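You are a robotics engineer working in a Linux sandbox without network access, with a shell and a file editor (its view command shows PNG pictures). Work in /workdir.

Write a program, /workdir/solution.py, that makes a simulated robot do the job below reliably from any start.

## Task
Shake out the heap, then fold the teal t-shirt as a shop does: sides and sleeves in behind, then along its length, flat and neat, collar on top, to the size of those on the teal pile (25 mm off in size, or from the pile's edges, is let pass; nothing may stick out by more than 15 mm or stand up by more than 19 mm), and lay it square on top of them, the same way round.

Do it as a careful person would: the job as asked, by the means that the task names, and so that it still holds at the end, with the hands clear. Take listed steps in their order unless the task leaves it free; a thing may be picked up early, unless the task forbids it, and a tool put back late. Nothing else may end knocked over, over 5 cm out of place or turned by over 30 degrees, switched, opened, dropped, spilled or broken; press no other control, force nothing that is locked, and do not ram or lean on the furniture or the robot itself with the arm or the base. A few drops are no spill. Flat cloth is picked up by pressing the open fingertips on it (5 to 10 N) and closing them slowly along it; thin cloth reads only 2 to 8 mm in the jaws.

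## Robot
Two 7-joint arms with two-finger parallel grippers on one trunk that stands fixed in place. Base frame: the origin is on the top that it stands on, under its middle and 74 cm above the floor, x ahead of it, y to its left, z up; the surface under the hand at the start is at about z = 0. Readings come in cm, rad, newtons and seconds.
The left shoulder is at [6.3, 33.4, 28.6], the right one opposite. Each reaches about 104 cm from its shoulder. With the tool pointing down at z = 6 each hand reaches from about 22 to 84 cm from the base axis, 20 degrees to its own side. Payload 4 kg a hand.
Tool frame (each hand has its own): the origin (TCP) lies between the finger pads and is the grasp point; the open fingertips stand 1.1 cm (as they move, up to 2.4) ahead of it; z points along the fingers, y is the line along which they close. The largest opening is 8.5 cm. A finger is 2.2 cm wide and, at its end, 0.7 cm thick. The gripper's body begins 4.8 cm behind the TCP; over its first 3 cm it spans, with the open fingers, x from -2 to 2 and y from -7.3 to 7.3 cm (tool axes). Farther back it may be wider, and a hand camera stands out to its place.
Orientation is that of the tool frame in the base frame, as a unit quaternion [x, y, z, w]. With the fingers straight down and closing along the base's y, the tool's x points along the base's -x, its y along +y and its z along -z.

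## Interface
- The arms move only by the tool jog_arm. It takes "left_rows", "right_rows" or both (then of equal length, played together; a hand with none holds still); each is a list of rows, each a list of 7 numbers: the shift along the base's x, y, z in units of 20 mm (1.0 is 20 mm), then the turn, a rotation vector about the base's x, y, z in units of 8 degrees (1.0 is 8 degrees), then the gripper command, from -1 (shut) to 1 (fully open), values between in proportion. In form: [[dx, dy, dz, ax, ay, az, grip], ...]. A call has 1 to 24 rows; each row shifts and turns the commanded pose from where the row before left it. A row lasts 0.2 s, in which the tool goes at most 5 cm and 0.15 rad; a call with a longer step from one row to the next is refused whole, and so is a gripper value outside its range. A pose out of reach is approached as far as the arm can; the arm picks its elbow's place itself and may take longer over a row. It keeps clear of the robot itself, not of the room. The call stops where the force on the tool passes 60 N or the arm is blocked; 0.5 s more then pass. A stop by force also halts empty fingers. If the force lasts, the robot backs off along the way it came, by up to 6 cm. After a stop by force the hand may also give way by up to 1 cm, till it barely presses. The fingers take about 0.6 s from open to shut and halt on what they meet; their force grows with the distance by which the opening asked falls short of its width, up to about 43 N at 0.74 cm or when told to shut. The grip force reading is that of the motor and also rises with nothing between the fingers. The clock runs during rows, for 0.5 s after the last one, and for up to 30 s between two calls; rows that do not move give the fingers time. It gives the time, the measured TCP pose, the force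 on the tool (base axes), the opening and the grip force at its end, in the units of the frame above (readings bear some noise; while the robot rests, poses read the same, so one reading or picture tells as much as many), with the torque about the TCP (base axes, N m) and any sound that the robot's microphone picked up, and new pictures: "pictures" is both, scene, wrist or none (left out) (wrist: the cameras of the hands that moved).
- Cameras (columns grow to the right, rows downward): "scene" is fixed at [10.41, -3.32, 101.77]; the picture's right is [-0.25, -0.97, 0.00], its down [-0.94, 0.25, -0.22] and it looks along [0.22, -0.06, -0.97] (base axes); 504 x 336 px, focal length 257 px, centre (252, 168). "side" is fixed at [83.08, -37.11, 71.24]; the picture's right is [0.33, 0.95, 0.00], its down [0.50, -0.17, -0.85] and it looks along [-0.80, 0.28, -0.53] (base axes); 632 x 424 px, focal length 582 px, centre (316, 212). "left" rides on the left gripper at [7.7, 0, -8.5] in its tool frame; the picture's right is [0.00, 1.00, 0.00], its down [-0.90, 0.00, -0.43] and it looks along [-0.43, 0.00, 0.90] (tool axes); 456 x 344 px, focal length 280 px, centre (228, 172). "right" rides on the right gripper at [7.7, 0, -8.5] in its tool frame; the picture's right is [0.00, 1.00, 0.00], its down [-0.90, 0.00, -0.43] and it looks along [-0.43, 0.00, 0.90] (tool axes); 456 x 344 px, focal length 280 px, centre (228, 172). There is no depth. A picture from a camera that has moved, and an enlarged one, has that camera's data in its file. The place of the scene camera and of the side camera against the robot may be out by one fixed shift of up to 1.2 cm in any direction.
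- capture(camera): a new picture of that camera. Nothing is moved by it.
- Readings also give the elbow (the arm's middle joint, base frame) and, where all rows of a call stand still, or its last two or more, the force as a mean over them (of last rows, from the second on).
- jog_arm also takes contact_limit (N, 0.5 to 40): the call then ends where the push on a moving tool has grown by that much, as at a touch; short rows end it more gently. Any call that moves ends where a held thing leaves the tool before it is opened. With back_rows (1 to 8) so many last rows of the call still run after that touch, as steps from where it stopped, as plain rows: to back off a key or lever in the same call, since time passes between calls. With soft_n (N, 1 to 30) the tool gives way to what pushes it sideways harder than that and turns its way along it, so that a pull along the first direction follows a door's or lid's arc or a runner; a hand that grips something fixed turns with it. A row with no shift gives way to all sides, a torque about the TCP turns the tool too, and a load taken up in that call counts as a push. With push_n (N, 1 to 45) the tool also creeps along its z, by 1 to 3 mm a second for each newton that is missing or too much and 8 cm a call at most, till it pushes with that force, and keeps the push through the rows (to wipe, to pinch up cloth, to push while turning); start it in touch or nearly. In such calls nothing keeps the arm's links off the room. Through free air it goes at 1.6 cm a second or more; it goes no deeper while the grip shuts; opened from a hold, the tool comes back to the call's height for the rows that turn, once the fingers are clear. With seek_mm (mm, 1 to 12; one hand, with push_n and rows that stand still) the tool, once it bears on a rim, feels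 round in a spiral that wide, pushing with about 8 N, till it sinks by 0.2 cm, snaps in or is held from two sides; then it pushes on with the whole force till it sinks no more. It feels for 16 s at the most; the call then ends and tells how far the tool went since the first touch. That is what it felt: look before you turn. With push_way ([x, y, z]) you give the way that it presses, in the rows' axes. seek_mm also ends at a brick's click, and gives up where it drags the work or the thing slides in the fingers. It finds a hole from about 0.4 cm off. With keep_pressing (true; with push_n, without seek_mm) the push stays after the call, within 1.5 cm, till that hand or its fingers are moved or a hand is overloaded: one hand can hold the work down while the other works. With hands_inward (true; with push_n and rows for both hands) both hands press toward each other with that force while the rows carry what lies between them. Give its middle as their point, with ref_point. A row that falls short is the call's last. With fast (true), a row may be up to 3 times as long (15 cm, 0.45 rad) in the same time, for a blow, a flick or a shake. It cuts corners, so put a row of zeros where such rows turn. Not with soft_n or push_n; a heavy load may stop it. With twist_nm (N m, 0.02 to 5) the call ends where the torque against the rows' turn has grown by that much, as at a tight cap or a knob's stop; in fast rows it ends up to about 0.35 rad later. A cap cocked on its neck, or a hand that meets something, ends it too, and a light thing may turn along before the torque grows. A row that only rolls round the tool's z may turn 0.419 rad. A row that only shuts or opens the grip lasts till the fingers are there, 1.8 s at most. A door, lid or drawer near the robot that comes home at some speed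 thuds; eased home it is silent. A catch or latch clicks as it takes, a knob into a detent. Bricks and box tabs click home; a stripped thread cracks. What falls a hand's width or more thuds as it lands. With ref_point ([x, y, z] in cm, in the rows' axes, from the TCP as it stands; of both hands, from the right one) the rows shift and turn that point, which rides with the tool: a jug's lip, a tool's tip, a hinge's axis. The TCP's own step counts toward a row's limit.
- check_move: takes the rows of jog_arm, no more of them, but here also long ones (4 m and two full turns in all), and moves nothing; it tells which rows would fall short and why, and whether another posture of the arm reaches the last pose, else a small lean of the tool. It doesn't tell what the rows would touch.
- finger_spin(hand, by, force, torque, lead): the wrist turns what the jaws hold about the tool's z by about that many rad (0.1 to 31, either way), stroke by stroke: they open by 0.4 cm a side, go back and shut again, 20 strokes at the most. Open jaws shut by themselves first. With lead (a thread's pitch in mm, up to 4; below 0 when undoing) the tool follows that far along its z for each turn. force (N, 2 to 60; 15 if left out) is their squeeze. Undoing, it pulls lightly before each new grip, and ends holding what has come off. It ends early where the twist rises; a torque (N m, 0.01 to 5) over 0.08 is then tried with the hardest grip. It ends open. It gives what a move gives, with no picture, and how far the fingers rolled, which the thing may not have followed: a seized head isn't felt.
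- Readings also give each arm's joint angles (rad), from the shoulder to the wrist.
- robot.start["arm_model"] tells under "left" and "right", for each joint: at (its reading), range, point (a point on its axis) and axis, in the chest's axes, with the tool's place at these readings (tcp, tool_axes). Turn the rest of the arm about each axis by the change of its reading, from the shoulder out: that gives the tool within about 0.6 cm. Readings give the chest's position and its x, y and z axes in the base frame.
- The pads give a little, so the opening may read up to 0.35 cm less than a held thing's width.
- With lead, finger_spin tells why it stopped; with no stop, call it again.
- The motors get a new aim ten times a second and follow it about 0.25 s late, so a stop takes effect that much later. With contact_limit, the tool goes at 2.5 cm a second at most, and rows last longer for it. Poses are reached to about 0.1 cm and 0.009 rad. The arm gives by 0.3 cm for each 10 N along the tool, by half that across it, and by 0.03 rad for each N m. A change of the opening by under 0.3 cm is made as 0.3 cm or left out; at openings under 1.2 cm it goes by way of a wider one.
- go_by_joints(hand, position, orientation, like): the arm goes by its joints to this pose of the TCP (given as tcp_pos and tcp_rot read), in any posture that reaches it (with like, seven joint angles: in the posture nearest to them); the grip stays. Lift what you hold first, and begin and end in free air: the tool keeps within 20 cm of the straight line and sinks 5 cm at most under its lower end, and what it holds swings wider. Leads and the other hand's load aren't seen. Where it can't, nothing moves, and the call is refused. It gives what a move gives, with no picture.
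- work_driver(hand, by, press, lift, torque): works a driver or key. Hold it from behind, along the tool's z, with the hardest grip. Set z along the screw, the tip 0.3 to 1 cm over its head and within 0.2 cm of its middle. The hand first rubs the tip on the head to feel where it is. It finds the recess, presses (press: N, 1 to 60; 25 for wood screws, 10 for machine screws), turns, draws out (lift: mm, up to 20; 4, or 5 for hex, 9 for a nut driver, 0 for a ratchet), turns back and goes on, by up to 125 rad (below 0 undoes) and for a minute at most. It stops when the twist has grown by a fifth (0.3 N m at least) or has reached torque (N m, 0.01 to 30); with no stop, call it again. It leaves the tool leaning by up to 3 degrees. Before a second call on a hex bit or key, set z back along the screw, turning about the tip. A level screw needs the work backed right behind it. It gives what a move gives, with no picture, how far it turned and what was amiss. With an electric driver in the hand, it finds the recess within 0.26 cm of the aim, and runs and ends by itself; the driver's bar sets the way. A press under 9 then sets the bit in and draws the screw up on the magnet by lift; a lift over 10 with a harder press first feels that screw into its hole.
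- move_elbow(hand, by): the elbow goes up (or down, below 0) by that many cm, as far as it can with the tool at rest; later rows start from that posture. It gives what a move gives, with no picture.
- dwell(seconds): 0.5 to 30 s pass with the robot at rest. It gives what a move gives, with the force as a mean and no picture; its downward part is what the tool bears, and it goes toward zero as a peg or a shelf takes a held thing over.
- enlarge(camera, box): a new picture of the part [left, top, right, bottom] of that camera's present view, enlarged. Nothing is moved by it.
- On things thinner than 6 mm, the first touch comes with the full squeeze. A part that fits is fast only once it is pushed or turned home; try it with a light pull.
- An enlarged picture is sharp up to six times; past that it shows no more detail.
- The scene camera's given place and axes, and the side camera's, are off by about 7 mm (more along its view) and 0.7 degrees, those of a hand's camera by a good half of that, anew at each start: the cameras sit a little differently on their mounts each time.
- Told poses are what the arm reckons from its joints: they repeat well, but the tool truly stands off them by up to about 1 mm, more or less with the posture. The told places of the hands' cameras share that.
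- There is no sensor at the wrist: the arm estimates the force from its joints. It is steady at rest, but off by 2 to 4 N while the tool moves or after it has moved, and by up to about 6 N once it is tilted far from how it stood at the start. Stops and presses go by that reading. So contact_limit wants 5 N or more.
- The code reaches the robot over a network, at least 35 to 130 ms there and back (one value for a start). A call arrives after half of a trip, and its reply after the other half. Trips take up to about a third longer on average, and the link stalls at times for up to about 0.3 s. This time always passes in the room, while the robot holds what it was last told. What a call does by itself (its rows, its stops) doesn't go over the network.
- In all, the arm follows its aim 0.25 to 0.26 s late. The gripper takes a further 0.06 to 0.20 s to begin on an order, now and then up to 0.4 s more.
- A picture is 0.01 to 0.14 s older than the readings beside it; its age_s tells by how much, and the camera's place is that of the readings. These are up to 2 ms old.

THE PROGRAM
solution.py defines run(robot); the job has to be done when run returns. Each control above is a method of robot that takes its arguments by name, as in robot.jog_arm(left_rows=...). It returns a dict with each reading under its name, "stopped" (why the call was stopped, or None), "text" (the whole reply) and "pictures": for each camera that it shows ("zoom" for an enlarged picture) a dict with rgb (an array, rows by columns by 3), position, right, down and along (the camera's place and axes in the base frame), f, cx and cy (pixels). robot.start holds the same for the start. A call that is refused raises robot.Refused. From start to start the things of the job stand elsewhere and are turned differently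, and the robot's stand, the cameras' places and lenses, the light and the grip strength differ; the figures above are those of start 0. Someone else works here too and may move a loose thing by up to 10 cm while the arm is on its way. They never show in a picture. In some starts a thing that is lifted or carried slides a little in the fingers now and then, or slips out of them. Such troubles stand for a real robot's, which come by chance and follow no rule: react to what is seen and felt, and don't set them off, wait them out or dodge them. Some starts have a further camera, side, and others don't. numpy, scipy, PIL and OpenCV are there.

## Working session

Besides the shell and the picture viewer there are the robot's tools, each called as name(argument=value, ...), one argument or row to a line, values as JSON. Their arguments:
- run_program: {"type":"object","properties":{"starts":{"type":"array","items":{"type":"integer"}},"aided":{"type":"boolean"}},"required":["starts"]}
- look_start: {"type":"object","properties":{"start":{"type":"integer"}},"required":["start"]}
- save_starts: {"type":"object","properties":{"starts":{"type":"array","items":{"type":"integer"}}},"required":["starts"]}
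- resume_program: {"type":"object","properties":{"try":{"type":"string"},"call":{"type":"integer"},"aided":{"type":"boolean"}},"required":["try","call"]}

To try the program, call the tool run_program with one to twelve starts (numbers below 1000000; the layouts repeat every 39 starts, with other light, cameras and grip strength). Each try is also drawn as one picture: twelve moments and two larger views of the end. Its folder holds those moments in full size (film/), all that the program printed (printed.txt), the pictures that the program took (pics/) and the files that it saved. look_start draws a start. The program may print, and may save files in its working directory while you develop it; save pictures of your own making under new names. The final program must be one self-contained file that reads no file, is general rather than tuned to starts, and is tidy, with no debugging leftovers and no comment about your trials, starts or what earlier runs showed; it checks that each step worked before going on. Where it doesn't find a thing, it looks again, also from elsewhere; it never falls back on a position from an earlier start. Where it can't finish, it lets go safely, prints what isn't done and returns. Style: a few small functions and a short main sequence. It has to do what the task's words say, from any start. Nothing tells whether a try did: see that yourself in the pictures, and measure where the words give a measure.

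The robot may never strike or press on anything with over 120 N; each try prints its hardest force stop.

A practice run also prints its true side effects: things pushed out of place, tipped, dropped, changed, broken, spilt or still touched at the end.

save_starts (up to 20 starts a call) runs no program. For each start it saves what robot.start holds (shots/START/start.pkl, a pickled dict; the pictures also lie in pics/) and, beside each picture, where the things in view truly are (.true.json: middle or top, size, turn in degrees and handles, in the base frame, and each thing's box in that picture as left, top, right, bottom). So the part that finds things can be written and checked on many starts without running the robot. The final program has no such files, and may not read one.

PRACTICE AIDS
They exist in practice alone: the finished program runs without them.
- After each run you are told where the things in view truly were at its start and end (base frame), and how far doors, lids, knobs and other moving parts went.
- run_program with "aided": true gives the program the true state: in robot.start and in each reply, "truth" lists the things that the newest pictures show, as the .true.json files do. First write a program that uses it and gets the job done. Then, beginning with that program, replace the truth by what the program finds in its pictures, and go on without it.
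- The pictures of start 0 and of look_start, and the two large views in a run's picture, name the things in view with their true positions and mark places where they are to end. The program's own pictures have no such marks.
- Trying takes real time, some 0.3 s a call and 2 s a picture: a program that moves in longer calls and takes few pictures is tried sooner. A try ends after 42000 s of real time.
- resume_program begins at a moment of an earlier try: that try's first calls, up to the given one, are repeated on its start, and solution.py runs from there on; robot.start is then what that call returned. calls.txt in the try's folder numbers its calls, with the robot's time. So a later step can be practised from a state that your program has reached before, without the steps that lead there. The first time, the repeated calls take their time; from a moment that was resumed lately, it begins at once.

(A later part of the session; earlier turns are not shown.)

```bash
cd /workdir; cat src/arms.py; cat src/dev.py
```

```text
# ---------------------------------------------------------------- moving

def grip_for(opening):
    return opening / 4.25 - 1


def tip_ahead(opening):
    """How far the fingertips stand ahead of the TCP."""
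    return 1.1 + 1.3 * np.sqrt(1 - (opening / 8.5) ** 2)


def change(start, end):
    """The shift and the turn from one (place, orientation) to another, in the units of a row."""
    return np.r_[(end[0] - start[0]) / 2, (end[1] * start[1].inv()).as_rotvec(degrees=True) / 8]


def part_way(start, end, share):
    turn = Rotation.from_rotvec(share * (end[1] * start[1].inv()).as_rotvec())
    return start[0] + share * (end[0] - start[0]), turn * start[1], end[2]


class Arms:
    """The two arms. A leg of a move maps hands to (place, orientation or camera heading, grip); what is left out stays."""

    def __init__(self, robot):
        self.robot, self.state, self.laden = robot, robot.start, set()
        self.grip = {hand: 1.0 for hand in HANDS}
        self.wish = {hand: self.rot(hand) for hand in HANDS}

    def pos(self, hand):
        return np.array(self.state[hand + "_tcp_pos"], float)

    def rot(self, hand):
        return Rotation.from_quat(self.state[hand + "_tcp_rot"])

    def tips(self, hand):
        return self.pos(hand) + self.rot(hand).apply([0, 0, tip_ahead(0)])

    def width(self, hand):
        return self.state[hand + "_width"]

    def go(self, hand, p, rot):
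        self.wish[hand], rot = rot, aim(hand, p, rot)
        self.state = self.robot.go_by_joints(hand=hand, position=[float(c) for c in p], orientation=rot.as_quat().tolist(),
                                             like=posture(hand, p, rot).tolist())

    def park(self, hand):
        self.go(hand, [32, 72 * SIDE[hand], 34], 0)

    def unwind(self, hands):
        """Bring the elbow of a free, raised hand back on top where it has wandered off."""
        for hand in hands:
            p, rot = self.pos(hand), self.rot(hand)
            off = abs(self.state[hand + "_joint angles"] - posture(hand, p, rot))[[0, 2]].max()
            if off > 0.8 and p[2] > 12 and hand not in self.laden:
                note("unwind", hand=hand, off=off)
                self.go(hand, p, rot)

    def jog(self, rows, may_stop=False, **options):
        self.state = self.robot.jog_arm(**{hand + "_rows": np.array(r, float).tolist() for hand, r in rows.items()}, **options)
        self.grip.update({hand: r[-1][6] for hand, r in rows.items()})
        shut = {hand for hand in self.laden if self.grip[hand] == -1}
        self.laden = {hand for hand in shut if self.width(hand) > EMPTY}
        require(self.laden == shut, "the cloth slipped from the fingers")
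        require(may_stop or not self.state["stopped"], self.state["stopped"])

    def path(self, hands, legs, step):
        """The hands' poses and grips from where they are through the legs, a row apart."""
        path = [{hand: (self.pos(hand), self.rot(hand), self.grip[hand]) for hand in hands}]
        for leg in legs:
            start, end = path[-1], {}
            for hand in hands:
                given = leg.get(hand, ())
                p, self.wish[hand], grip = given + (start[hand][0], self.wish[hand], start[hand][2])[len(given):]
                end[hand] = (np.asarray(p, float), aim(hand, p, self.wish[hand]), grip)
            sizes = [np.linalg.norm(change(start[hand], end[hand]).reshape(2, 3), axis=1) * [2 / step, 1] for hand in hands]
            count = max(1, int(np.ceil(np.max(sizes))))
            path += [{hand: part_way(start[hand], end[hand], k / count) for hand in hands} for k in range(1, count + 1)]
        return path

    def move(self, *legs, step=4.5, misses=0):
        """Go through the legs; where a call ends early, go on from there."""
        hands = [hand for hand in HANDS if any(hand in leg for leg in legs)]
        path = self.path(hands, legs, step)
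        for first in range(0, len(path) - 1, 24):
            part = path[first:first + 25]
            self.jog({hand: [[*change(a[hand], b[hand]), b[hand][2]] for a, b in zip(part, part[1:])] for hand in hands})
            off = [max(np.linalg.norm(self.pos(hand) - poses[hand][0]) for hand in hands) for poses in part]
            if off[-1] > 1.2 + misses / 2:
                note("SHORT", off=off[-1], at=np.argmin(off), of=len(part) - 1, text=[l for l in self.state["text"].splitlines() if "reach" in l][:2])
                require(misses < 4, "a hand does not get to its place")
                self.unwind(hands)
                return self.move(*path[first + np.argmin(off[:-1]) + 1:], step=step, misses=misses + 1)

    def set_grip(self, hands, grip):
        self.jog({hand: [[0] * 6 + [grip]] for hand in hands}, may_stop=True)

    def squeeze(self, hands):
        """Shut anew where the fingers have halted on the cloth's bulk."""
        for opening in (0.5, 1.0, 0.5):
            weak = [hand for hand in hands if self.state[hand + "_grasp_force"] < 16]
            if weak:
                self.jog({hand: [[0] * 6 + [grip] for grip in (grip_for(opening), -1)] for hand in weak}, may_stop=True)

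    def feel_height(self, hand, p):
        """The height of what lies under p, by touch."""
        self.move({hand: (at_height(p, 14), 0, -1)})
        self.jog({hand: [[0, 0, -0.25, 0, 0, 0, -1]] * 24}, may_stop=True, contact_limit=6)
        height = self.tips(hand)[2]
        self.move({hand: (at_height(p, 20),)})
        return height

    def picture(self, hand):
        return self.robot.capture(camera=hand)["pictures"][hand]

    def look(self, hand, eye, target, top=(1.0, 0.0, 0.0), grip=1.0):
        self.move({hand: (*view_pose(eye, target, top), grip)})
        return self.picture(hand)

    def search(self, hand, eyes, find):
        """Look down from one place after the other until find sees its thing in the picture."""
        for eye in eyes:
            try:
                return find(self.look(hand, eye, at_height(eye) - [2, 0, 0], grip=-1))
            except Trouble:
                if eye is eyes[-1]:
                    raise

    def pinch(self, targets, opening, level, creep):
        """Press the open fingertips on the cloth at each hand's (place, orientation) and draw them together.

        With a unit vector for creep, the finger on that side stays where it is.
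        """
        above, poses = (by_tips({hand: (at_height(p, level + tip_ahead(opening) + z), rot) for hand, (p, rot) in targets.items()}, ROLL)
                        for z in (4.0, -2.0))
        self.move({hand: (*pose, grip_for(opening)) for hand, pose in above.items()})
        self.move(poses, step=2.5)
        gaps = np.r_[np.linspace(opening, 0.75, 1 + int((opening - 0.75) / 0.8)), 0]
        while len(gaps) > 1:
            rows = [[*creep * (before - gap) / 4, 0, 0, 0, grip_for(gap)] for before, gap in zip(gaps, gaps[1:])]
            self.jog(dict.fromkeys(targets, rows), may_stop=True, push_n=7, push_way=[0, 0, -1])
            gaps = gaps[1:][gaps[1:] < max(map(self.width, targets)) + 0.4] if self.state["stopped"] else []
        self.squeeze(targets)

    def take(self, targets, least=(), inward=STILL, opening=5.0, level=0.3, creep=STILL):
        """Pinch, and again a little farther in where the jaws hold less than least gives for that hand."""
        self.move(by_tips({hand: (at_height(p, level + 12.5), rot) for hand, (p, rot) in targets.items()}, ROLL))
        self.unwind(targets)
        for wanted in (dict(least), dict(least), {}):
            self.pinch(targets, opening, level, creep)
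            note("took", widths=[100 * self.width(hand) for hand in HANDS], forces=[self.state[hand + "_grasp_force"] for hand in HANDS])
            self.laden |= {hand for hand in targets if self.width(hand) > wanted.get(hand, EMPTY)}
            targets = {hand: (p + inward, rot) for hand, (p, rot) in targets.items() if hand not in self.laden}
            if not targets:
                return
            opening = min(opening + 1.0, 8.4)
            self.set_grip(targets, grip_for(opening))
            self.move({hand: (self.pos(hand) + 5 * UP,) for hand in targets})
        raise Trouble("the fingers do not get hold of the cloth")

    def scoop(self, edges, heading, opening, bite, least, level=0.3):
        """Take the cloth's edge at each hand's place and give the places of the fingertips.

        One finger stands on the cloth, bite from the edge toward heading, and the other sweeps the edge up to it.
        """
        into, rot = way(heading), pitched(heading, heading + 90, 8)
        targets = {hand: (p + (bite - opening / 2) * into, rot) for hand, p in edges.items()}
        self.take(targets, dict.fromkeys(edges, least), 0.5 * into, opening, level, into)
        return {hand: at_height(self.tips(hand)) for hand in edges}

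    def release(self, hands):
        """Let go and draw back, shaking off a corner that stays caught in the left fingers."""
        self.set_grip(hands, grip_for(3.5))
        self.move({hand: (self.pos(hand) + 6 * UP,) for hand in hands}, {hand: (self.pos(hand) + [6.4, 0, 16], 0) for hand in hands}, step=2.5)
        for opening in (8.5, 2.0, 8.5):
            if "left" in hands and cloth_in_fingers(self.picture("left")):
                note("SNAG")
                self.set_grip(["left"], grip_for(opening))
                self.shake(["left"])
            else:
                return

    def lay_edge(self, both, place, sweep, opening):
        """Let go of a held edge at place and stroke it out flat along sweep; both gives the leg for a place."""
        self.set_grip(HANDS, grip_for(opening))
        self.move(both(place + sweep), both(place + sweep + 6 * UP), step=2.5)

    def shake(self, hands):
        self.jog({hand: [[0, 0, dz, 0, 0, 0, self.grip[hand]] for dz in (-3.5, 0, 3.5, 0)] for hand in hands}, fast=True)

    def stretch(self):
        """Draw the right hand away until the cloth between the hands is taut; gives its y with the cloth just slack."""
        self.jog({"right": [[0, -0.5, 0, 0, 0, 0, -1]] * 9}, may_stop=True, contact_limit=5)
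        return self.pos("right")[1] + 1.0


# ================================================================ development only
import sys, time
def L(*a):
    with open("log.txt", "a") as f: print(*a, file=f)
def fmt(x):
    if isinstance(x, SimpleNamespace): return "{" + " ".join(f"{k}={fmt(v)}" for k, v in vars(x).items()) + "}"
    try: return str(np.round(np.asarray(x, float), 2 if np.ndim(x) == 0 else 1).tolist())
    except Exception: return str(x)
def note(tag, **k):
    L("##", tag, " ".join(f"{a}={fmt(b)}" for a, b in k.items()))
    if tag == "pile":
        L("## true", [(t["centre"], t["yaw"]) for t in SPY.piles or []])
    if tag == "TROUBLE":
        print("trouble:", k["amiss"], SPY.last["t"])
        for c in ("scene", "side"):
            with suppress(SPY.Refused): SPY.capture(camera=c)
        if SPY.last["t"] > 520: raise SystemExit
class Spy:
    def __init__(s, robot):
        s.r = robot; s.start = robot.start; s.Refused = robot.Refused; s.n = 0; s.t0 = time.time(); s.truth = None; s.piles = None; s.last = robot.start
    def __getattr__(s, name):
        def call(**k):
            fr, st = sys._getframe(1), []
            while fr and fr.f_code.co_name not in ("run", "do_job"):
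                st.append(fr.f_code.co_name); fr = fr.f_back
            st = [x for x in st[::-1] if x not in ("jog", "picture", "search", "shake_out", "fold_first_side", "<listcomp>")]
            r = getattr(s.r, name)(**k); s.n += 1
            T = r.get("truth") or []
            for t in T:
                if t["name"] == "teal t-shirt": s.truth = t
            P = [t for t in T if t["name"].startswith("folded")]
            if P: s.piles = P
            if name in ("capture", "enlarge"):
                tag = "-".join(st[:2]) + "_" + k["camera"]
                t = s.truth
                L(f"{s.n} PIC {tag}", *([t["own_corners"], "neck", t["neck"], "open", t["lies_open"], "top", t["top_z"], "box", t["corners"]] if t else []))
            else:
                s.last = r
                L(f"{s.n} {'/'.join(st)} t={r['t']} real={time.time()-s.t0:.0f}", *[f"| {r[h+'_tcp_pos']} F{r[h+'_force']} w{r[h+'_width']}/{r[h+'_grasp_force']} q{np.round(r[h+'_joint angles'][:3], 1).tolist()}" for h in HANDS], "STOP " + r["stopped"] if r.get("stopped") else "")
            return r
        return call
def run(robot):
    global SPY
    SPY = Spy(robot)
    with suppress(SystemExit):
        do_job(SPY)
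```

```bash
cd /workdir; cat src/main.py
```

```text
# ---------------------------------------------------------------- looking round

def survey(arms, pile):
    pics = [arms.look("left", at_height(pile.middle, 50) + [dx, 0, 0], pile.middle + [dx / 3 - 6, 0, 0]) for dx in (-4, 8)]
    arms.go("left", [54, pile.middle[1], 27], 0)
    return Relief(pics, pile)


def measure_pile(arms, pile):
    """Note where the pile stands now, with its size and its print; gives the picture taken of it."""
    pic = arms.look("left", at_height(pile.middle, 58) + [2, 0, 0], pile.middle - [6, 0, 0])
    vars(pile).update(vars(box_round(Plan(pic, pile.top - 0.7).keep_pile())))
    pile.hem_y = pile.middle[1] - 23 - np.clip(pile.middle[1] - 37, 0, 2)
    pile.print = survey(arms, pile).print_pose()
    note("pile", pile=pile)
    return pic


def find_pile(arms):
    """The pile; top is its height by touch, far the table's far end and hem_y a free line beside it."""
    arms.go("right", [45, -50, 45], 0)
    arms.go("left", [44, 12, 48], -20)
    pile = arms.search("left", ([38, 26, 70], [46, 8, 70], [34, 44, 70], [50, 26, 70]), lambda pic: box_round(Plan(pic, 3.0).keep_pile()))
    pile.top = arms.feel_height("left", pile.middle)
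    pile.far = table_end(Plan(measure_pile(arms, pile), 0.0), pile.middle[1] - 32.5)
    note("far", far=pile.far)
    return pile


def see_shirt(pic, pile, z=0.5):
    plan, pile_seen = Plan(pic, z), SimpleNamespace(**vars(pile))
    pile_seen.middle = pile.middle + (pile.middle - at_height(plan.eye)) * 0.5 * pile.top / (plan.eye[2] - pile.top)
    return plan.keep(~plan.inside(pile_seen, 1.5))


def overview(arms, pile):
    y = pile.hem_y - 33
    arms.move({"left": ([42, pile.middle[1] + 6, 38], -50, 1), "right": ([44, min(y, -25), 38], 0, -1)})
    plan = arms.search("right", ([39, y, 73], [48, y - 20, 66], [32, y + 12, 66]), lambda pic: see_shirt(pic, pile))
    arms.go("right", [46, -40, 36], -20)
    return plan


def find_tip(arms, pile, middle, leftward):
    """A place just inside the end of cloth that sticks out farthest, by preference leftward, and the way that it points."""
    eye = np.array([max(middle[0], 34), middle[1], 55])
    plan = see_shirt(arms.look("right", eye, at_height(middle) - [3, 0, 0], at_height(eye) - [6, -33, 0]), pile, 1.0)
    middle, rim = plan.xyz[plan.cloth].mean(0), plan.rim()
    reach = np.linalg.norm(rim - middle + [0, leftward, 0], axis=1) * (rim[:, 0] < pile.far - 1)
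    tip = rim[np.linalg.norm(rim - rim[reach.argmax()], axis=1) < 1.5].mean(0)
    out = unit(tip - middle)
    return tip - 2.8 * out, bearing(out)


def find_collar(plan, shoulders=((3.5, -13), (3.5, 13)), near=None):
    """The middle of the collar's points, the way to the hem and the way to the far side."""
    origin, heading, score = plan.fit([shoulders[0], *COLLAR, shoulders[1]], range(63, 115, 3), near)
    note("collar", neck=origin + 2.2 * way(heading), heading=heading, score=score, yellow=area(plan.yellow))
    require(score > 0.55, "the collar does not lie open")
    return origin, way(heading), way(heading - 90)


# ---------------------------------------------------------------- shaking out

def level_hand(heading):
    return tool(way(heading), -UP)


def facing(hand, p, heading):
    """Of heading and its opposite, the one that puts the camera on the side away from the arm's base."""
    outward = bearing(np.subtract(p, [6, 33 * SIDE[hand], 0]))
    return outward + (heading - outward + 90) % 180 - 90


def take_tip(arms, pile, leftward):
    """Take the shirt on the table by a tip with the right hand."""
    plan = overview(arms, pile)
    p, heading = find_tip(arms, pile, plan.xyz[plan.cloth].mean(0), leftward)
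    arms.take({"right": (p, facing("right", p, heading))}, inward=-1.5 * way(heading))


def catch_lowest(arms, holder, catcher):
    """Lift the shirt high with one hand, shake it and take its lowest tip with the other; gives the hanging length."""
    side = SIDE[catcher]
    arms.move({holder: (at_height(arms.pos(holder), 22),)}, *[{holder: ([x, -8 * side, z], 30 * side)} for x, z in ((44, 60), (45, 99))])
    arms.shake([holder])
    arms.go(catcher, [58, 40 * side, 27], level_hand(-100 * side))
    top, ahead = arms.pos(holder), way(-88 * side)
    for _ in range(3):
        arms.move({catcher: ([59, 16 * side, 27], level_hand(-115 * side), 1)})
        first = lowest_ray(arms.picture(catcher), top)
        require(np.linalg.norm(top - sum(first)) > 40, "the shirt does not hang out")
        arms.move({catcher: (sum(first) - 17 * ahead + 1.8 * UP, level_hand(-88 * side))})
        tip = meeting_point([first, lowest_ray(arms.picture(catcher), top)])
        note("tip", first=sum(first), tip=tip, length=np.linalg.norm(top - tip))
        if np.linalg.norm(tip - sum(first)) < 14:
            arms.move({catcher: (tip - 9 * ahead + 2 * UP,)}, {catcher: (tip - 0.5 * ahead + 2 * UP,)}, step=3)
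            arms.set_grip([catcher], -1)
            arms.squeeze([catcher])
            if arms.width(catcher) > EMPTY:
                arms.laden.add(catcher)
                return np.linalg.norm(top - tip)
            arms.move({catcher: (tip - 15 * ahead, level_hand(-88 * side), 1)})
    raise Trouble("the lowest tip was not caught")


def lay_diagonal(arms, pile, holder, catcher):
    """Shake the shirt by the held place and the one farthest from it, lay it down toward the robot and free the right hand."""
    length, side = catch_lowest(arms, holder, catcher), SIDE[catcher]
    x0, left = min(55, pile.far - 10), pile.hem_y - 1
    x1, right = max(22, x0 - 30), left - min(68, length - 7)
    y = {"left": left, "right": right}

    def both(x, z):
        return {"left": ([x, left, z], 70), "right": ([x, right, z], 0)}

    arms.move({holder: ([44, (y[holder] - 8 * side) / 2, 80], 10),
               catcher: ([46, max(y[catcher], -35), 42], tool([0.4, -0.8 * side, -1], way(80 * side)))}, both(x0, 54))
    arms.shake(HANDS)
    arms.move(both(x0 - 1, 44), both(x1, 13))
    arms.set_grip(["right"], 0.2)
    arms.move({"right": ([x1 + 6, right + 4, 30], -10, 1)})
    require(length > 57, "the shirt was not held across its diagonal")
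    return see_shirt(arms.look("right", [x0 - 3, right + 26, 54], [x0 - 9, right + 26, 0]), pile)


def bare_shoulder(arms, pile):
    """Lay the shirt down by its diagonal till a sleeve lies open on the side of the hem's corner that the left hand holds.

    Gives a place on that sleeve's shoulder and the heading to the hem.
    """
    for holder, catcher in (("right", "left"), ("left", "right")):
        plan = lay_diagonal(arms, pile, holder, catcher)
        origin, heading, score = plan.fit(SLEEVE, range(90, 181, 3))
        off = origin + LENGTH * way(heading) + HALF_HEM * way(heading - 90) - at_height(arms.pos("left"))
        note("diagonal", neck=origin + 2.2 * way(heading), heading=heading, score=score, yellow=area(plan.yellow), off=off)
        if score > 0.58 and heading > 127 and np.linalg.norm(off - [-13, 4, 0]) < 9:
            return origin + 8.8 * way(heading) + 21 * way(heading - 90), heading
    raise Trouble("no sleeve lies open")


def along_y(left, right, camera=-90, rise=0.0):
    """Legs for two hands that hold a line of the shirt across the robot."""
    return lambda x, z, back=0.0: {"left": ([x, left, z + rise], camera), "right": ([x - back, right, z], -90)}


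def take_shoulder(arms, pile):
    """With the hem's corner in the left hand, take the shoulder on the same side and lift both."""
    (p, heading), left = bare_shoulder(arms, pile), pile.hem_y - 1
    arms.take({"right": (p, heading - 180)})
    arms.move({"right": (p + [-3, -6, 18], heading - 190), "left": ([33, left, 26], 70)}, along_y(left, left - 54, 70, 1.5)(44, 59))
    return along_y(left, arms.stretch(), 70, 1.5)


def draw_over_edge(arms, pile, both):
    """Shake the shirt by the held line and draw it over the table's far edge, so that it lies flat with that line near the robot."""
    x = np.clip(max(pile.far - 52, pile.hem_y + 2), 15, 22)
    arms.move(both(46, 58))
    arms.shake(HANDS)
    back = np.clip(min(x + 52 - pile.far, (-51 - arms.pos("right")[1]) / 2), 0, 3.5)
    arms.move(both(pile.far + 8, 54), both(pile.far + 9, 27), both(pile.far - 11, 20), both(x + 3, 7, back), both(x, 3.5, back))
    arms.release(HANDS)
    return overview(arms, pile)


def take_far_line(arms, pile, plan, half, taper=0.0):
    """Pinch the flat shirt at the shoulder, half from its middle, and at the hem, nearer to it by taper, and lift that line."""
    origin, u, far = find_collar(plan, ((4.3, -15), (3.5, 13)))
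    side = plan.edge(plan.edge(origin + 30 * u + 5 * far, u) - 8 * u, far)
    half = min(half, pile.far - 4 - max(origin[0], side[0] - HALF_HEM))
    on_line = side - (HALF_HEM + 0.3 - half + 0.9 * taper) * far
    shoulder = origin + (0.42 * half) * u + half * far
    u = unit(on_line - shoulder)
    hem = plan.edge(on_line - 8 * u, u) - 2.5 * u
    note("line", side=side, shoulder=shoulder, hem=hem, length=np.linalg.norm(hem - shoulder), area=area(plan.cloth))
    require(50 < np.linalg.norm(hem - shoulder) < 63, "the shirt does not lie flat")
    arms.take({"left": (hem, bearing(-u)), "right": (shoulder, bearing(-u))}, {"left": 0.265 if half < 18 else 0.21}, -1.5 * u)
    length, left = (arms.pos("left") - arms.pos("right")) @ u, pile.hem_y - 2.5
    slack = along_y(left, left - length + 1)
    arms.move(slack((shoulder[0] + hem[0]) / 2 - 6, 20), slack(48, 57))
    return along_y(left, left - length - 2)


def shake_out(arms, pile):
    """Make the shirt that the right hand holds lie flat, front up, with its collar to the right."""
    plan = draw_over_edge(arms, pile, take_shoulder(arms, pile))
    note("flat", area=area(plan.cloth), yellow=area(plan.yellow))
    if area(plan.yellow) < 12:
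        plan = draw_over_edge(arms, pile, take_far_line(arms, pile, plan, 20.2))
    require(area(plan.yellow) >= 12, "the shirt does not lie front up")
    return plan


# ---------------------------------------------------------------- folding

def fold_first_side(arms, pile, plan):
    """Lift the shirt by its first crease and lay it on its front, which leaves that side and its sleeve folded in."""
    return draw_over_edge(arms, pile, take_far_line(arms, pile, plan, pile.width / 2 + 0.2, 2.4))


def sleeve_end(plan, pile, origin, u, far):
    """The edge of the far sleeve beside its tip, or as far out as a finger can stand on the table."""
    cloth = plan.xyz[plan.cloth]
    cloth = cloth[(cloth[:, 0] < pile.far - 2.7) & ((cloth - origin) @ u < 34)]
    along, out = (cloth - origin) @ u, (cloth - origin) @ far
    tip = along[out > out.max() - 1.5]
    return origin + min(tip.min() + 2.5, tip.mean()) * u + (out.max() - 0.4) * far


def fold_second_side(arms, pile, plan):
    """Fold the far side and its sleeve in, a little more at the hem, which is to lie hidden."""
    origin, u, far = find_collar(plan, ((4.3, -15), (3.0, 12)))
    near = [plan.edge(origin + d * u, -far) for d in (9, 59)]
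    corner = plan.edge(plan.edge(origin + 40 * u + 14 * far, u) - 2.6 * u, far)
    edges = {"right": sleeve_end(plan, pile, origin, u, far), "left": corner}
    note("half", near=[(n - origin) @ far for n in near], edges=[[(p - origin) @ u, (p - origin) @ far] for p in edges.values()])
    require(abs((origin - near[0]) @ far - pile.width / 2) < 3.5 and abs((corner - near[1]) @ far - HALF_HEM - pile.width / 2) < 6,
            "the first side is not folded in")
    heading = bearing(near[1] - near[0]) - 90
    far = way(heading)
    tips = arms.scoop(edges, heading + 180, opening=4.6, bite=3.3, least=0.13)
    beyond = {hand: (p - near[0]) @ far - pile.width - 0.2 + 3.5 * ((p - origin) @ u - 6) / 59 for hand, p in tips.items()}

    def both(share, shift=STILL):
        leg = {}
        for hand, p in tips.items():
            r = beyond[hand] - 0.8 * share
            z = 0.8 + 1.5 * share + 0.8 * max(r, 4) * np.sin(np.pi * share)
            leg[hand] = (p + (r * np.cos(np.pi * share) - beyond[hand]) * far + z * UP + shift, pitched(heading, heading - 90, 33 * share - 8))
        return by_tips(leg, ROLL)

    arms.move(*[both(k / 6) for k in range(1, 7)], step=3.5)
    arms.lay_edge(lambda shift: both(1, shift), STILL, -5 * far, 4.0)
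    plan = overview(arms, pile)
    strip = box_round(plan)
    note("strip", box=strip, sides=[[((plan.xyz[plan.cloth] - near[0]) @ far)[abs((plan.xyz[plan.cloth] - origin) @ u - d) < 1].min(initial=99), ((plan.xyz[plan.cloth] - near[0]) @ far)[abs((plan.xyz[plan.cloth] - origin) @ u - d) < 1].max(initial=-99)] for d in (8, 20, 34, 48, 62)])
    require(abs(strip.width - pile.width) < 5 and abs(strip.length - LENGTH) < 5, "the second side is not folded in")
    return plan


def take_corners(arms, plan, middle, u, far_hand, side_in, **scoop):
    """Take the end that lies from middle along u, side_in from its corners; gives the middle between the hands and the way from right to left."""
    end, edges = plan.edge(middle, u), {}
    for hand in HANDS:
        out = way(bearing(u) - 90) * (1 if hand == far_hand else -1)
        side = plan.edge(end - 4.5 * u + 6 * out, out)
        edges[hand] = plan.edge(side - 2.5 * out - 3 * u, u) + (2.5 - side_in) * out
    spare = max(0, 19 - np.linalg.norm(np.subtract(*edges.values()))) / 2 * unit(np.subtract(*edges.values()))
    note("corners", edges=list(edges.values()))
    tips = list(arms.scoop({hand: p + SIDE[hand] * spare for hand, p in edges.items()}, bearing(-u), **scoop).values())
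    return np.mean(tips, 0), np.subtract(*tips)


def fold_length(arms, pile, plan):
    """Take the strip's hem, draw the strip along the table and lay the hem on the shoulders; gives where it then lies."""
    origin, u, far = find_collar(plan)
    high, low = (np.mean([plan.edge(origin + d * u + 6 * far * (s > 0), s * far) for s in (1, -1)], 0) for d in (8, 62))
    hem = see_shirt(arms.look("left", low + [6, 4, 42], low + [-1, 4, 0]), pile)
    middle, across = take_corners(arms, hem, low, unit(low - high), "right", 2.7, opening=4.0, bite=3.2, least=0.19, level=0.6)
    half = np.linalg.norm(across) / 2
    x, y = min(42, pile.far - 17), min(pile.middle[1] - 52, -22)

    def both(p, heading=-90, pitch=0):
        return by_tips({hand: (p - SIDE[hand] * (half + 0.3) * way(heading + 90),
                               pitched(heading, heading + 90, max(pitch, -10) if hand == "left" else pitch)) for hand in HANDS})

    arms.move(both([x, middle[1] + 4, 12.5]), both([x + 1, y + 46, 29.5], pitch=-15))
    arms.move(both([x, y + 35, 27.5], -93), both([x - 1, y + 26, 23.5], -95), both([x - 1, y + 18, 18.5], -95), step=3.5)
    origin = find_collar(see_shirt(arms.picture("right"), pile, 0.2), ((3.0, -12), (3.0, 12)), np.array([x - 3, y - 2, 0]))[0]
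    u = unit([x + 2.5, y + 46, 0] - origin)
    last = origin + (2 * pile.length - LENGTH + 3.7) * u + 1.0 * way(bearing(u) + 90) + 2.5 * UP
    arms.move(both(last + 4 * u + 7 * UP, bearing(-u), -8), both(last, bearing(-u), -25), step=3)
    arms.lay_edge(lambda p: both(p, bearing(-u), -25), last, -5 * u, 4.0)
    return origin + pile.length / 2 * u, u


def check_packet(arms, pile, middle, u):
    """The folded shirt's rectangle on the table, with its heading from the collar to the fold, and its plan."""
    arms.move({"right": ([46, -48, 24], 0, 1), "left": ([38, middle[1], 24], 0, 1)})
    plan = see_shirt(arms.look("left", at_height(middle, 50) + [2, 0, 0], middle - [4, 0, 0]), pile, 1.3)
    box = box_round(plan)
    box.heading = bearing(way(box.heading) * np.sign(way(box.heading) @ u))
    note("packet", box=box)
    require(abs(box.length - pile.length) < 5 and abs(box.width - pile.width) < 5, "the folded shirt is not of the pile's size")
    return box, plan


# ---------------------------------------------------------------- laying it on the pile

def lay_on_pile(arms, pile, box, plan):
    """Lift the folded shirt by the corners of its fold, turn its front to the robot and lay it on the pile, collar first."""
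    with suppress(Trouble):
        measure_pile(arms, pile)
    u, e, bite, turn = way(box.heading), way(pile.heading), 4.0, box.heading - 180
    collar = box.middle - box.length / 2 * u
    with suppress(Trouble):
        collar = find_collar(plan, ((3.0, -12), (3.0, 12)))[0]
    arms.move({"left": (at_height(box.middle + 17 * u, 24) + [12, 0, 0], 0, 1)})
    middle, across = take_corners(arms, plan, box.middle, u, "left", 3.3, opening=6.0, bite=bite, least=0.44, level=1.1)
    half, skew = np.linalg.norm(across) / 2, np.clip((collar - middle) @ unit(across), -2.5, 2.5)
    hang, lifted, square = pile.top + box.length + 2.5 - bite, middle - 12 * u, pile.heading + 2.4 * skew - 2
    start = pile.middle - 17 * e - (0.7 * skew + 0.2) * way(pile.heading + 90)
    last = pile.middle + (box.length / 2 + 1.6 - bite) * e - 0.3 * way(pile.heading + 90) + (pile.top + 2) * UP
    note("skew", skew=skew, square=square)

    def both(p, heading=square, pitch=-25):
        return by_tips({hand: (p + SIDE[hand] * (half + 0.2) * way(heading + 90), pitched(heading, heading + 90, pitch)) for hand in HANDS},
                       PITCH if p[2] < 20 else None)

    arms.move(both(middle - u + 12 * UP, turn, 0), both(middle - 7 * u + 26 * UP, turn, 0), step=3)
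    arms.move(*[both(lifted + (start - lifted) * [share ** 2, share, 0] + (hang + 4.5) * UP, turn + (square - turn) * turned, -25 * share ** 2)
                for share, turned in ((0, 0.25), (0.25, 0.5), (0.5, 0.75), (0.75, 1), (0.95, 1), (1, 1))], step=3.5)
    arms.move(*[both(start + ahead * e + (hang - down) * UP) for ahead, down in ((2, 0), (7.5, 6.5), (15.5, 13.5))],
              both(last - 9 * e + 9.5 * UP), both(last - 3 * e + 3 * UP), both(last), step=2.8)
    arms.lay_edge(both, last, 5 * e, 4.5)
    arms.move(both(at_height(last - 4 * e, 24)))
    arms.move({"right": ([42, -25, 35], 10, 1), "left": ([42, pile.middle[1] + 4, 35], 0, 1)})


def pat(arms, pile, relief, cells):
    """Press these cells down with the left hand's fingertips, which stand along the nearest edge."""
    legs = []
    for across, _, cell in sorted((abs(relief.u[c]) > 11, relief.u[c] + 3 * relief.v[c], c) for c in cells):
        p = at_height(relief.xyz[cell], pile.top + 0.9)
        legs += [{"left": (*by_tips({"left": (p + z * UP, pile.heading if across else pile.heading - 90)}, ROLL)["left"], grip_for(4.5))} for z in (7, 0, 0, 7)]
    arms.move({"left": (legs[0]["left"][0] + 6 * UP, *legs[0]["left"][1:])}, *legs, step=3.5)
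    arms.move({"left": (arms.pos("left") + 12 * UP,)})


def pat_flat(arms, pile):
    """Pat down what stands up; gives the last look at the pile."""
    relief = survey(arms, pile)
    for least in (0.5, 0.55, 0.9, 1.3, 1.3):
        cells = relief.lumps(pile, least)
        note("lumps", lumps=[[relief.u[c], relief.v[c], relief.z[c]] for c in cells], faults=faults(relief, pile))
        if cells:
            pat(arms, pile, relief, cells)
            relief = survey(arms, pile)
    return relief


def faults(relief, pile):
    """The measures of the laid shirt that are off by more than is let pass."""
    shirt, (shift, _, turn) = relief.shirt_on(pile), relief.print_pose() - pile.print
    rows = abs(relief.u[:, 0] - 1.5) < pile.length / 2 - 5
    left, right = (np.where(shirt, s * relief.v, 0)[rows].max(1) - pile.width / 2 for s in (1, -1))
    end = np.where(shirt, relief.u, 0)[:, abs(relief.v[0]) < pile.width / 2 - 4].max(0) - pile.length / 2
    bulge = max((edge - np.polyval(np.polyfit(range(len(edge)), edge, 1), range(len(edge)))).max() for edge in (left, right, end))
    measures = {"collar": (shift + 0.7, 2.2), "fold": (end.max() - 0.9, 2.2), "length": (end.max() - shift - 2.2, 2.2),
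                "left side": (left.max(), 2.3), "right side": (right.max(), 2.3), "width": ((left + right).max() - 0.3, 2.3),
                "turn": (turn, 6), "outline": (bulge, 1.4), "height": (relief.excess(pile).max(), 1.8)}
    note("measures", **{k.replace(" ", "_"): v[0] for k, v in measures.items()})
    return [f"the {name} is off by {abs(off):.1f}" for name, (off, most) in measures.items() if abs(off) > most]


# ---------------------------------------------------------------- starting over

def put_down(arms, pile):
    """Free both hands. One that holds the shirt lays it on the table, the held place leftmost."""
    holder = min(arms.laden, default=None)
    for hand in HANDS:
        if hand != holder:
            arms.set_grip([hand], 1)
            with suppress(Trouble):
                arms.move({hand: (at_height(arms.pos(hand), max(arms.pos(hand)[2], 24)),)})
            arms.park(hand)
    if holder:
        x = min(46, pile.far - 15)
        places = (at_height(arms.pos(holder), 45), [x, -8, 80], [x, -24, 80], [x, -24, 45], [x - 17, -8, 5])
        with suppress(Trouble):
            arms.move({holder: (places[0],)}, *[{holder: (p, 0)} for p in places[1:]])
            arms.release([holder])
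        arms.laden.clear()
        put_down(arms, pile)


def take_again(arms, pile):
    """Take the shirt anew with the right hand: by the collar's end if it lies on the pile, else by a tip."""
    leftward = 8 if arms.laden else -8
    put_down(arms, pile)
    relief = survey(arms, pile)
    raised = ndimage.binary_erosion(relief.cloth & (relief.z > pile.top + 0.6), iterations=5)
    if area(raised) < 40:
        return take_tip(arms, pile, leftward)
    collar = pile.middle + (1.8 - pile.length / 2) * way(pile.heading) - 7 * way(pile.heading + 90)
    p = min(relief.xyz[raised], key=lambda p: np.linalg.norm(p - collar))
    note("back", p=p, collar=collar)
    p += unit(collar - p) * min(3.5, np.linalg.norm(collar - p))
    arms.park("left")
    arms.go("right", [44, 0, 32], 50)
    arms.take({"right": (p, pile.heading + 70)}, inward=2 * way(pile.heading), level=pile.top + 1.5)


# ---------------------------------------------------------------- the job

def do_job(robot):
    arms, pile = Arms(robot), None
    for _ in range(ROUNDS):
        try:
            if pile:
                take_again(arms, pile)
            else:
                pile = find_pile(arms)
                take_tip(arms, pile, 0)
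            plan = shake_out(arms, pile)
            plan = fold_first_side(arms, pile, plan)
            plan = fold_second_side(arms, pile, plan)
            packet = check_packet(arms, pile, *fold_length(arms, pile, plan))
            lay_on_pile(arms, pile, *packet)
            amiss = faults(pat_flat(arms, pile), pile)
            break
        except (Trouble, robot.Refused) as trouble:
            amiss = [str(trouble)]
            note("TROUBLE", amiss=amiss[0])
    with suppress(Trouble, robot.Refused):
        put_down(arms, pile)
    print("Not done: " + "; ".join(amiss) if amiss else "The shirt lies folded on the pile.")
```

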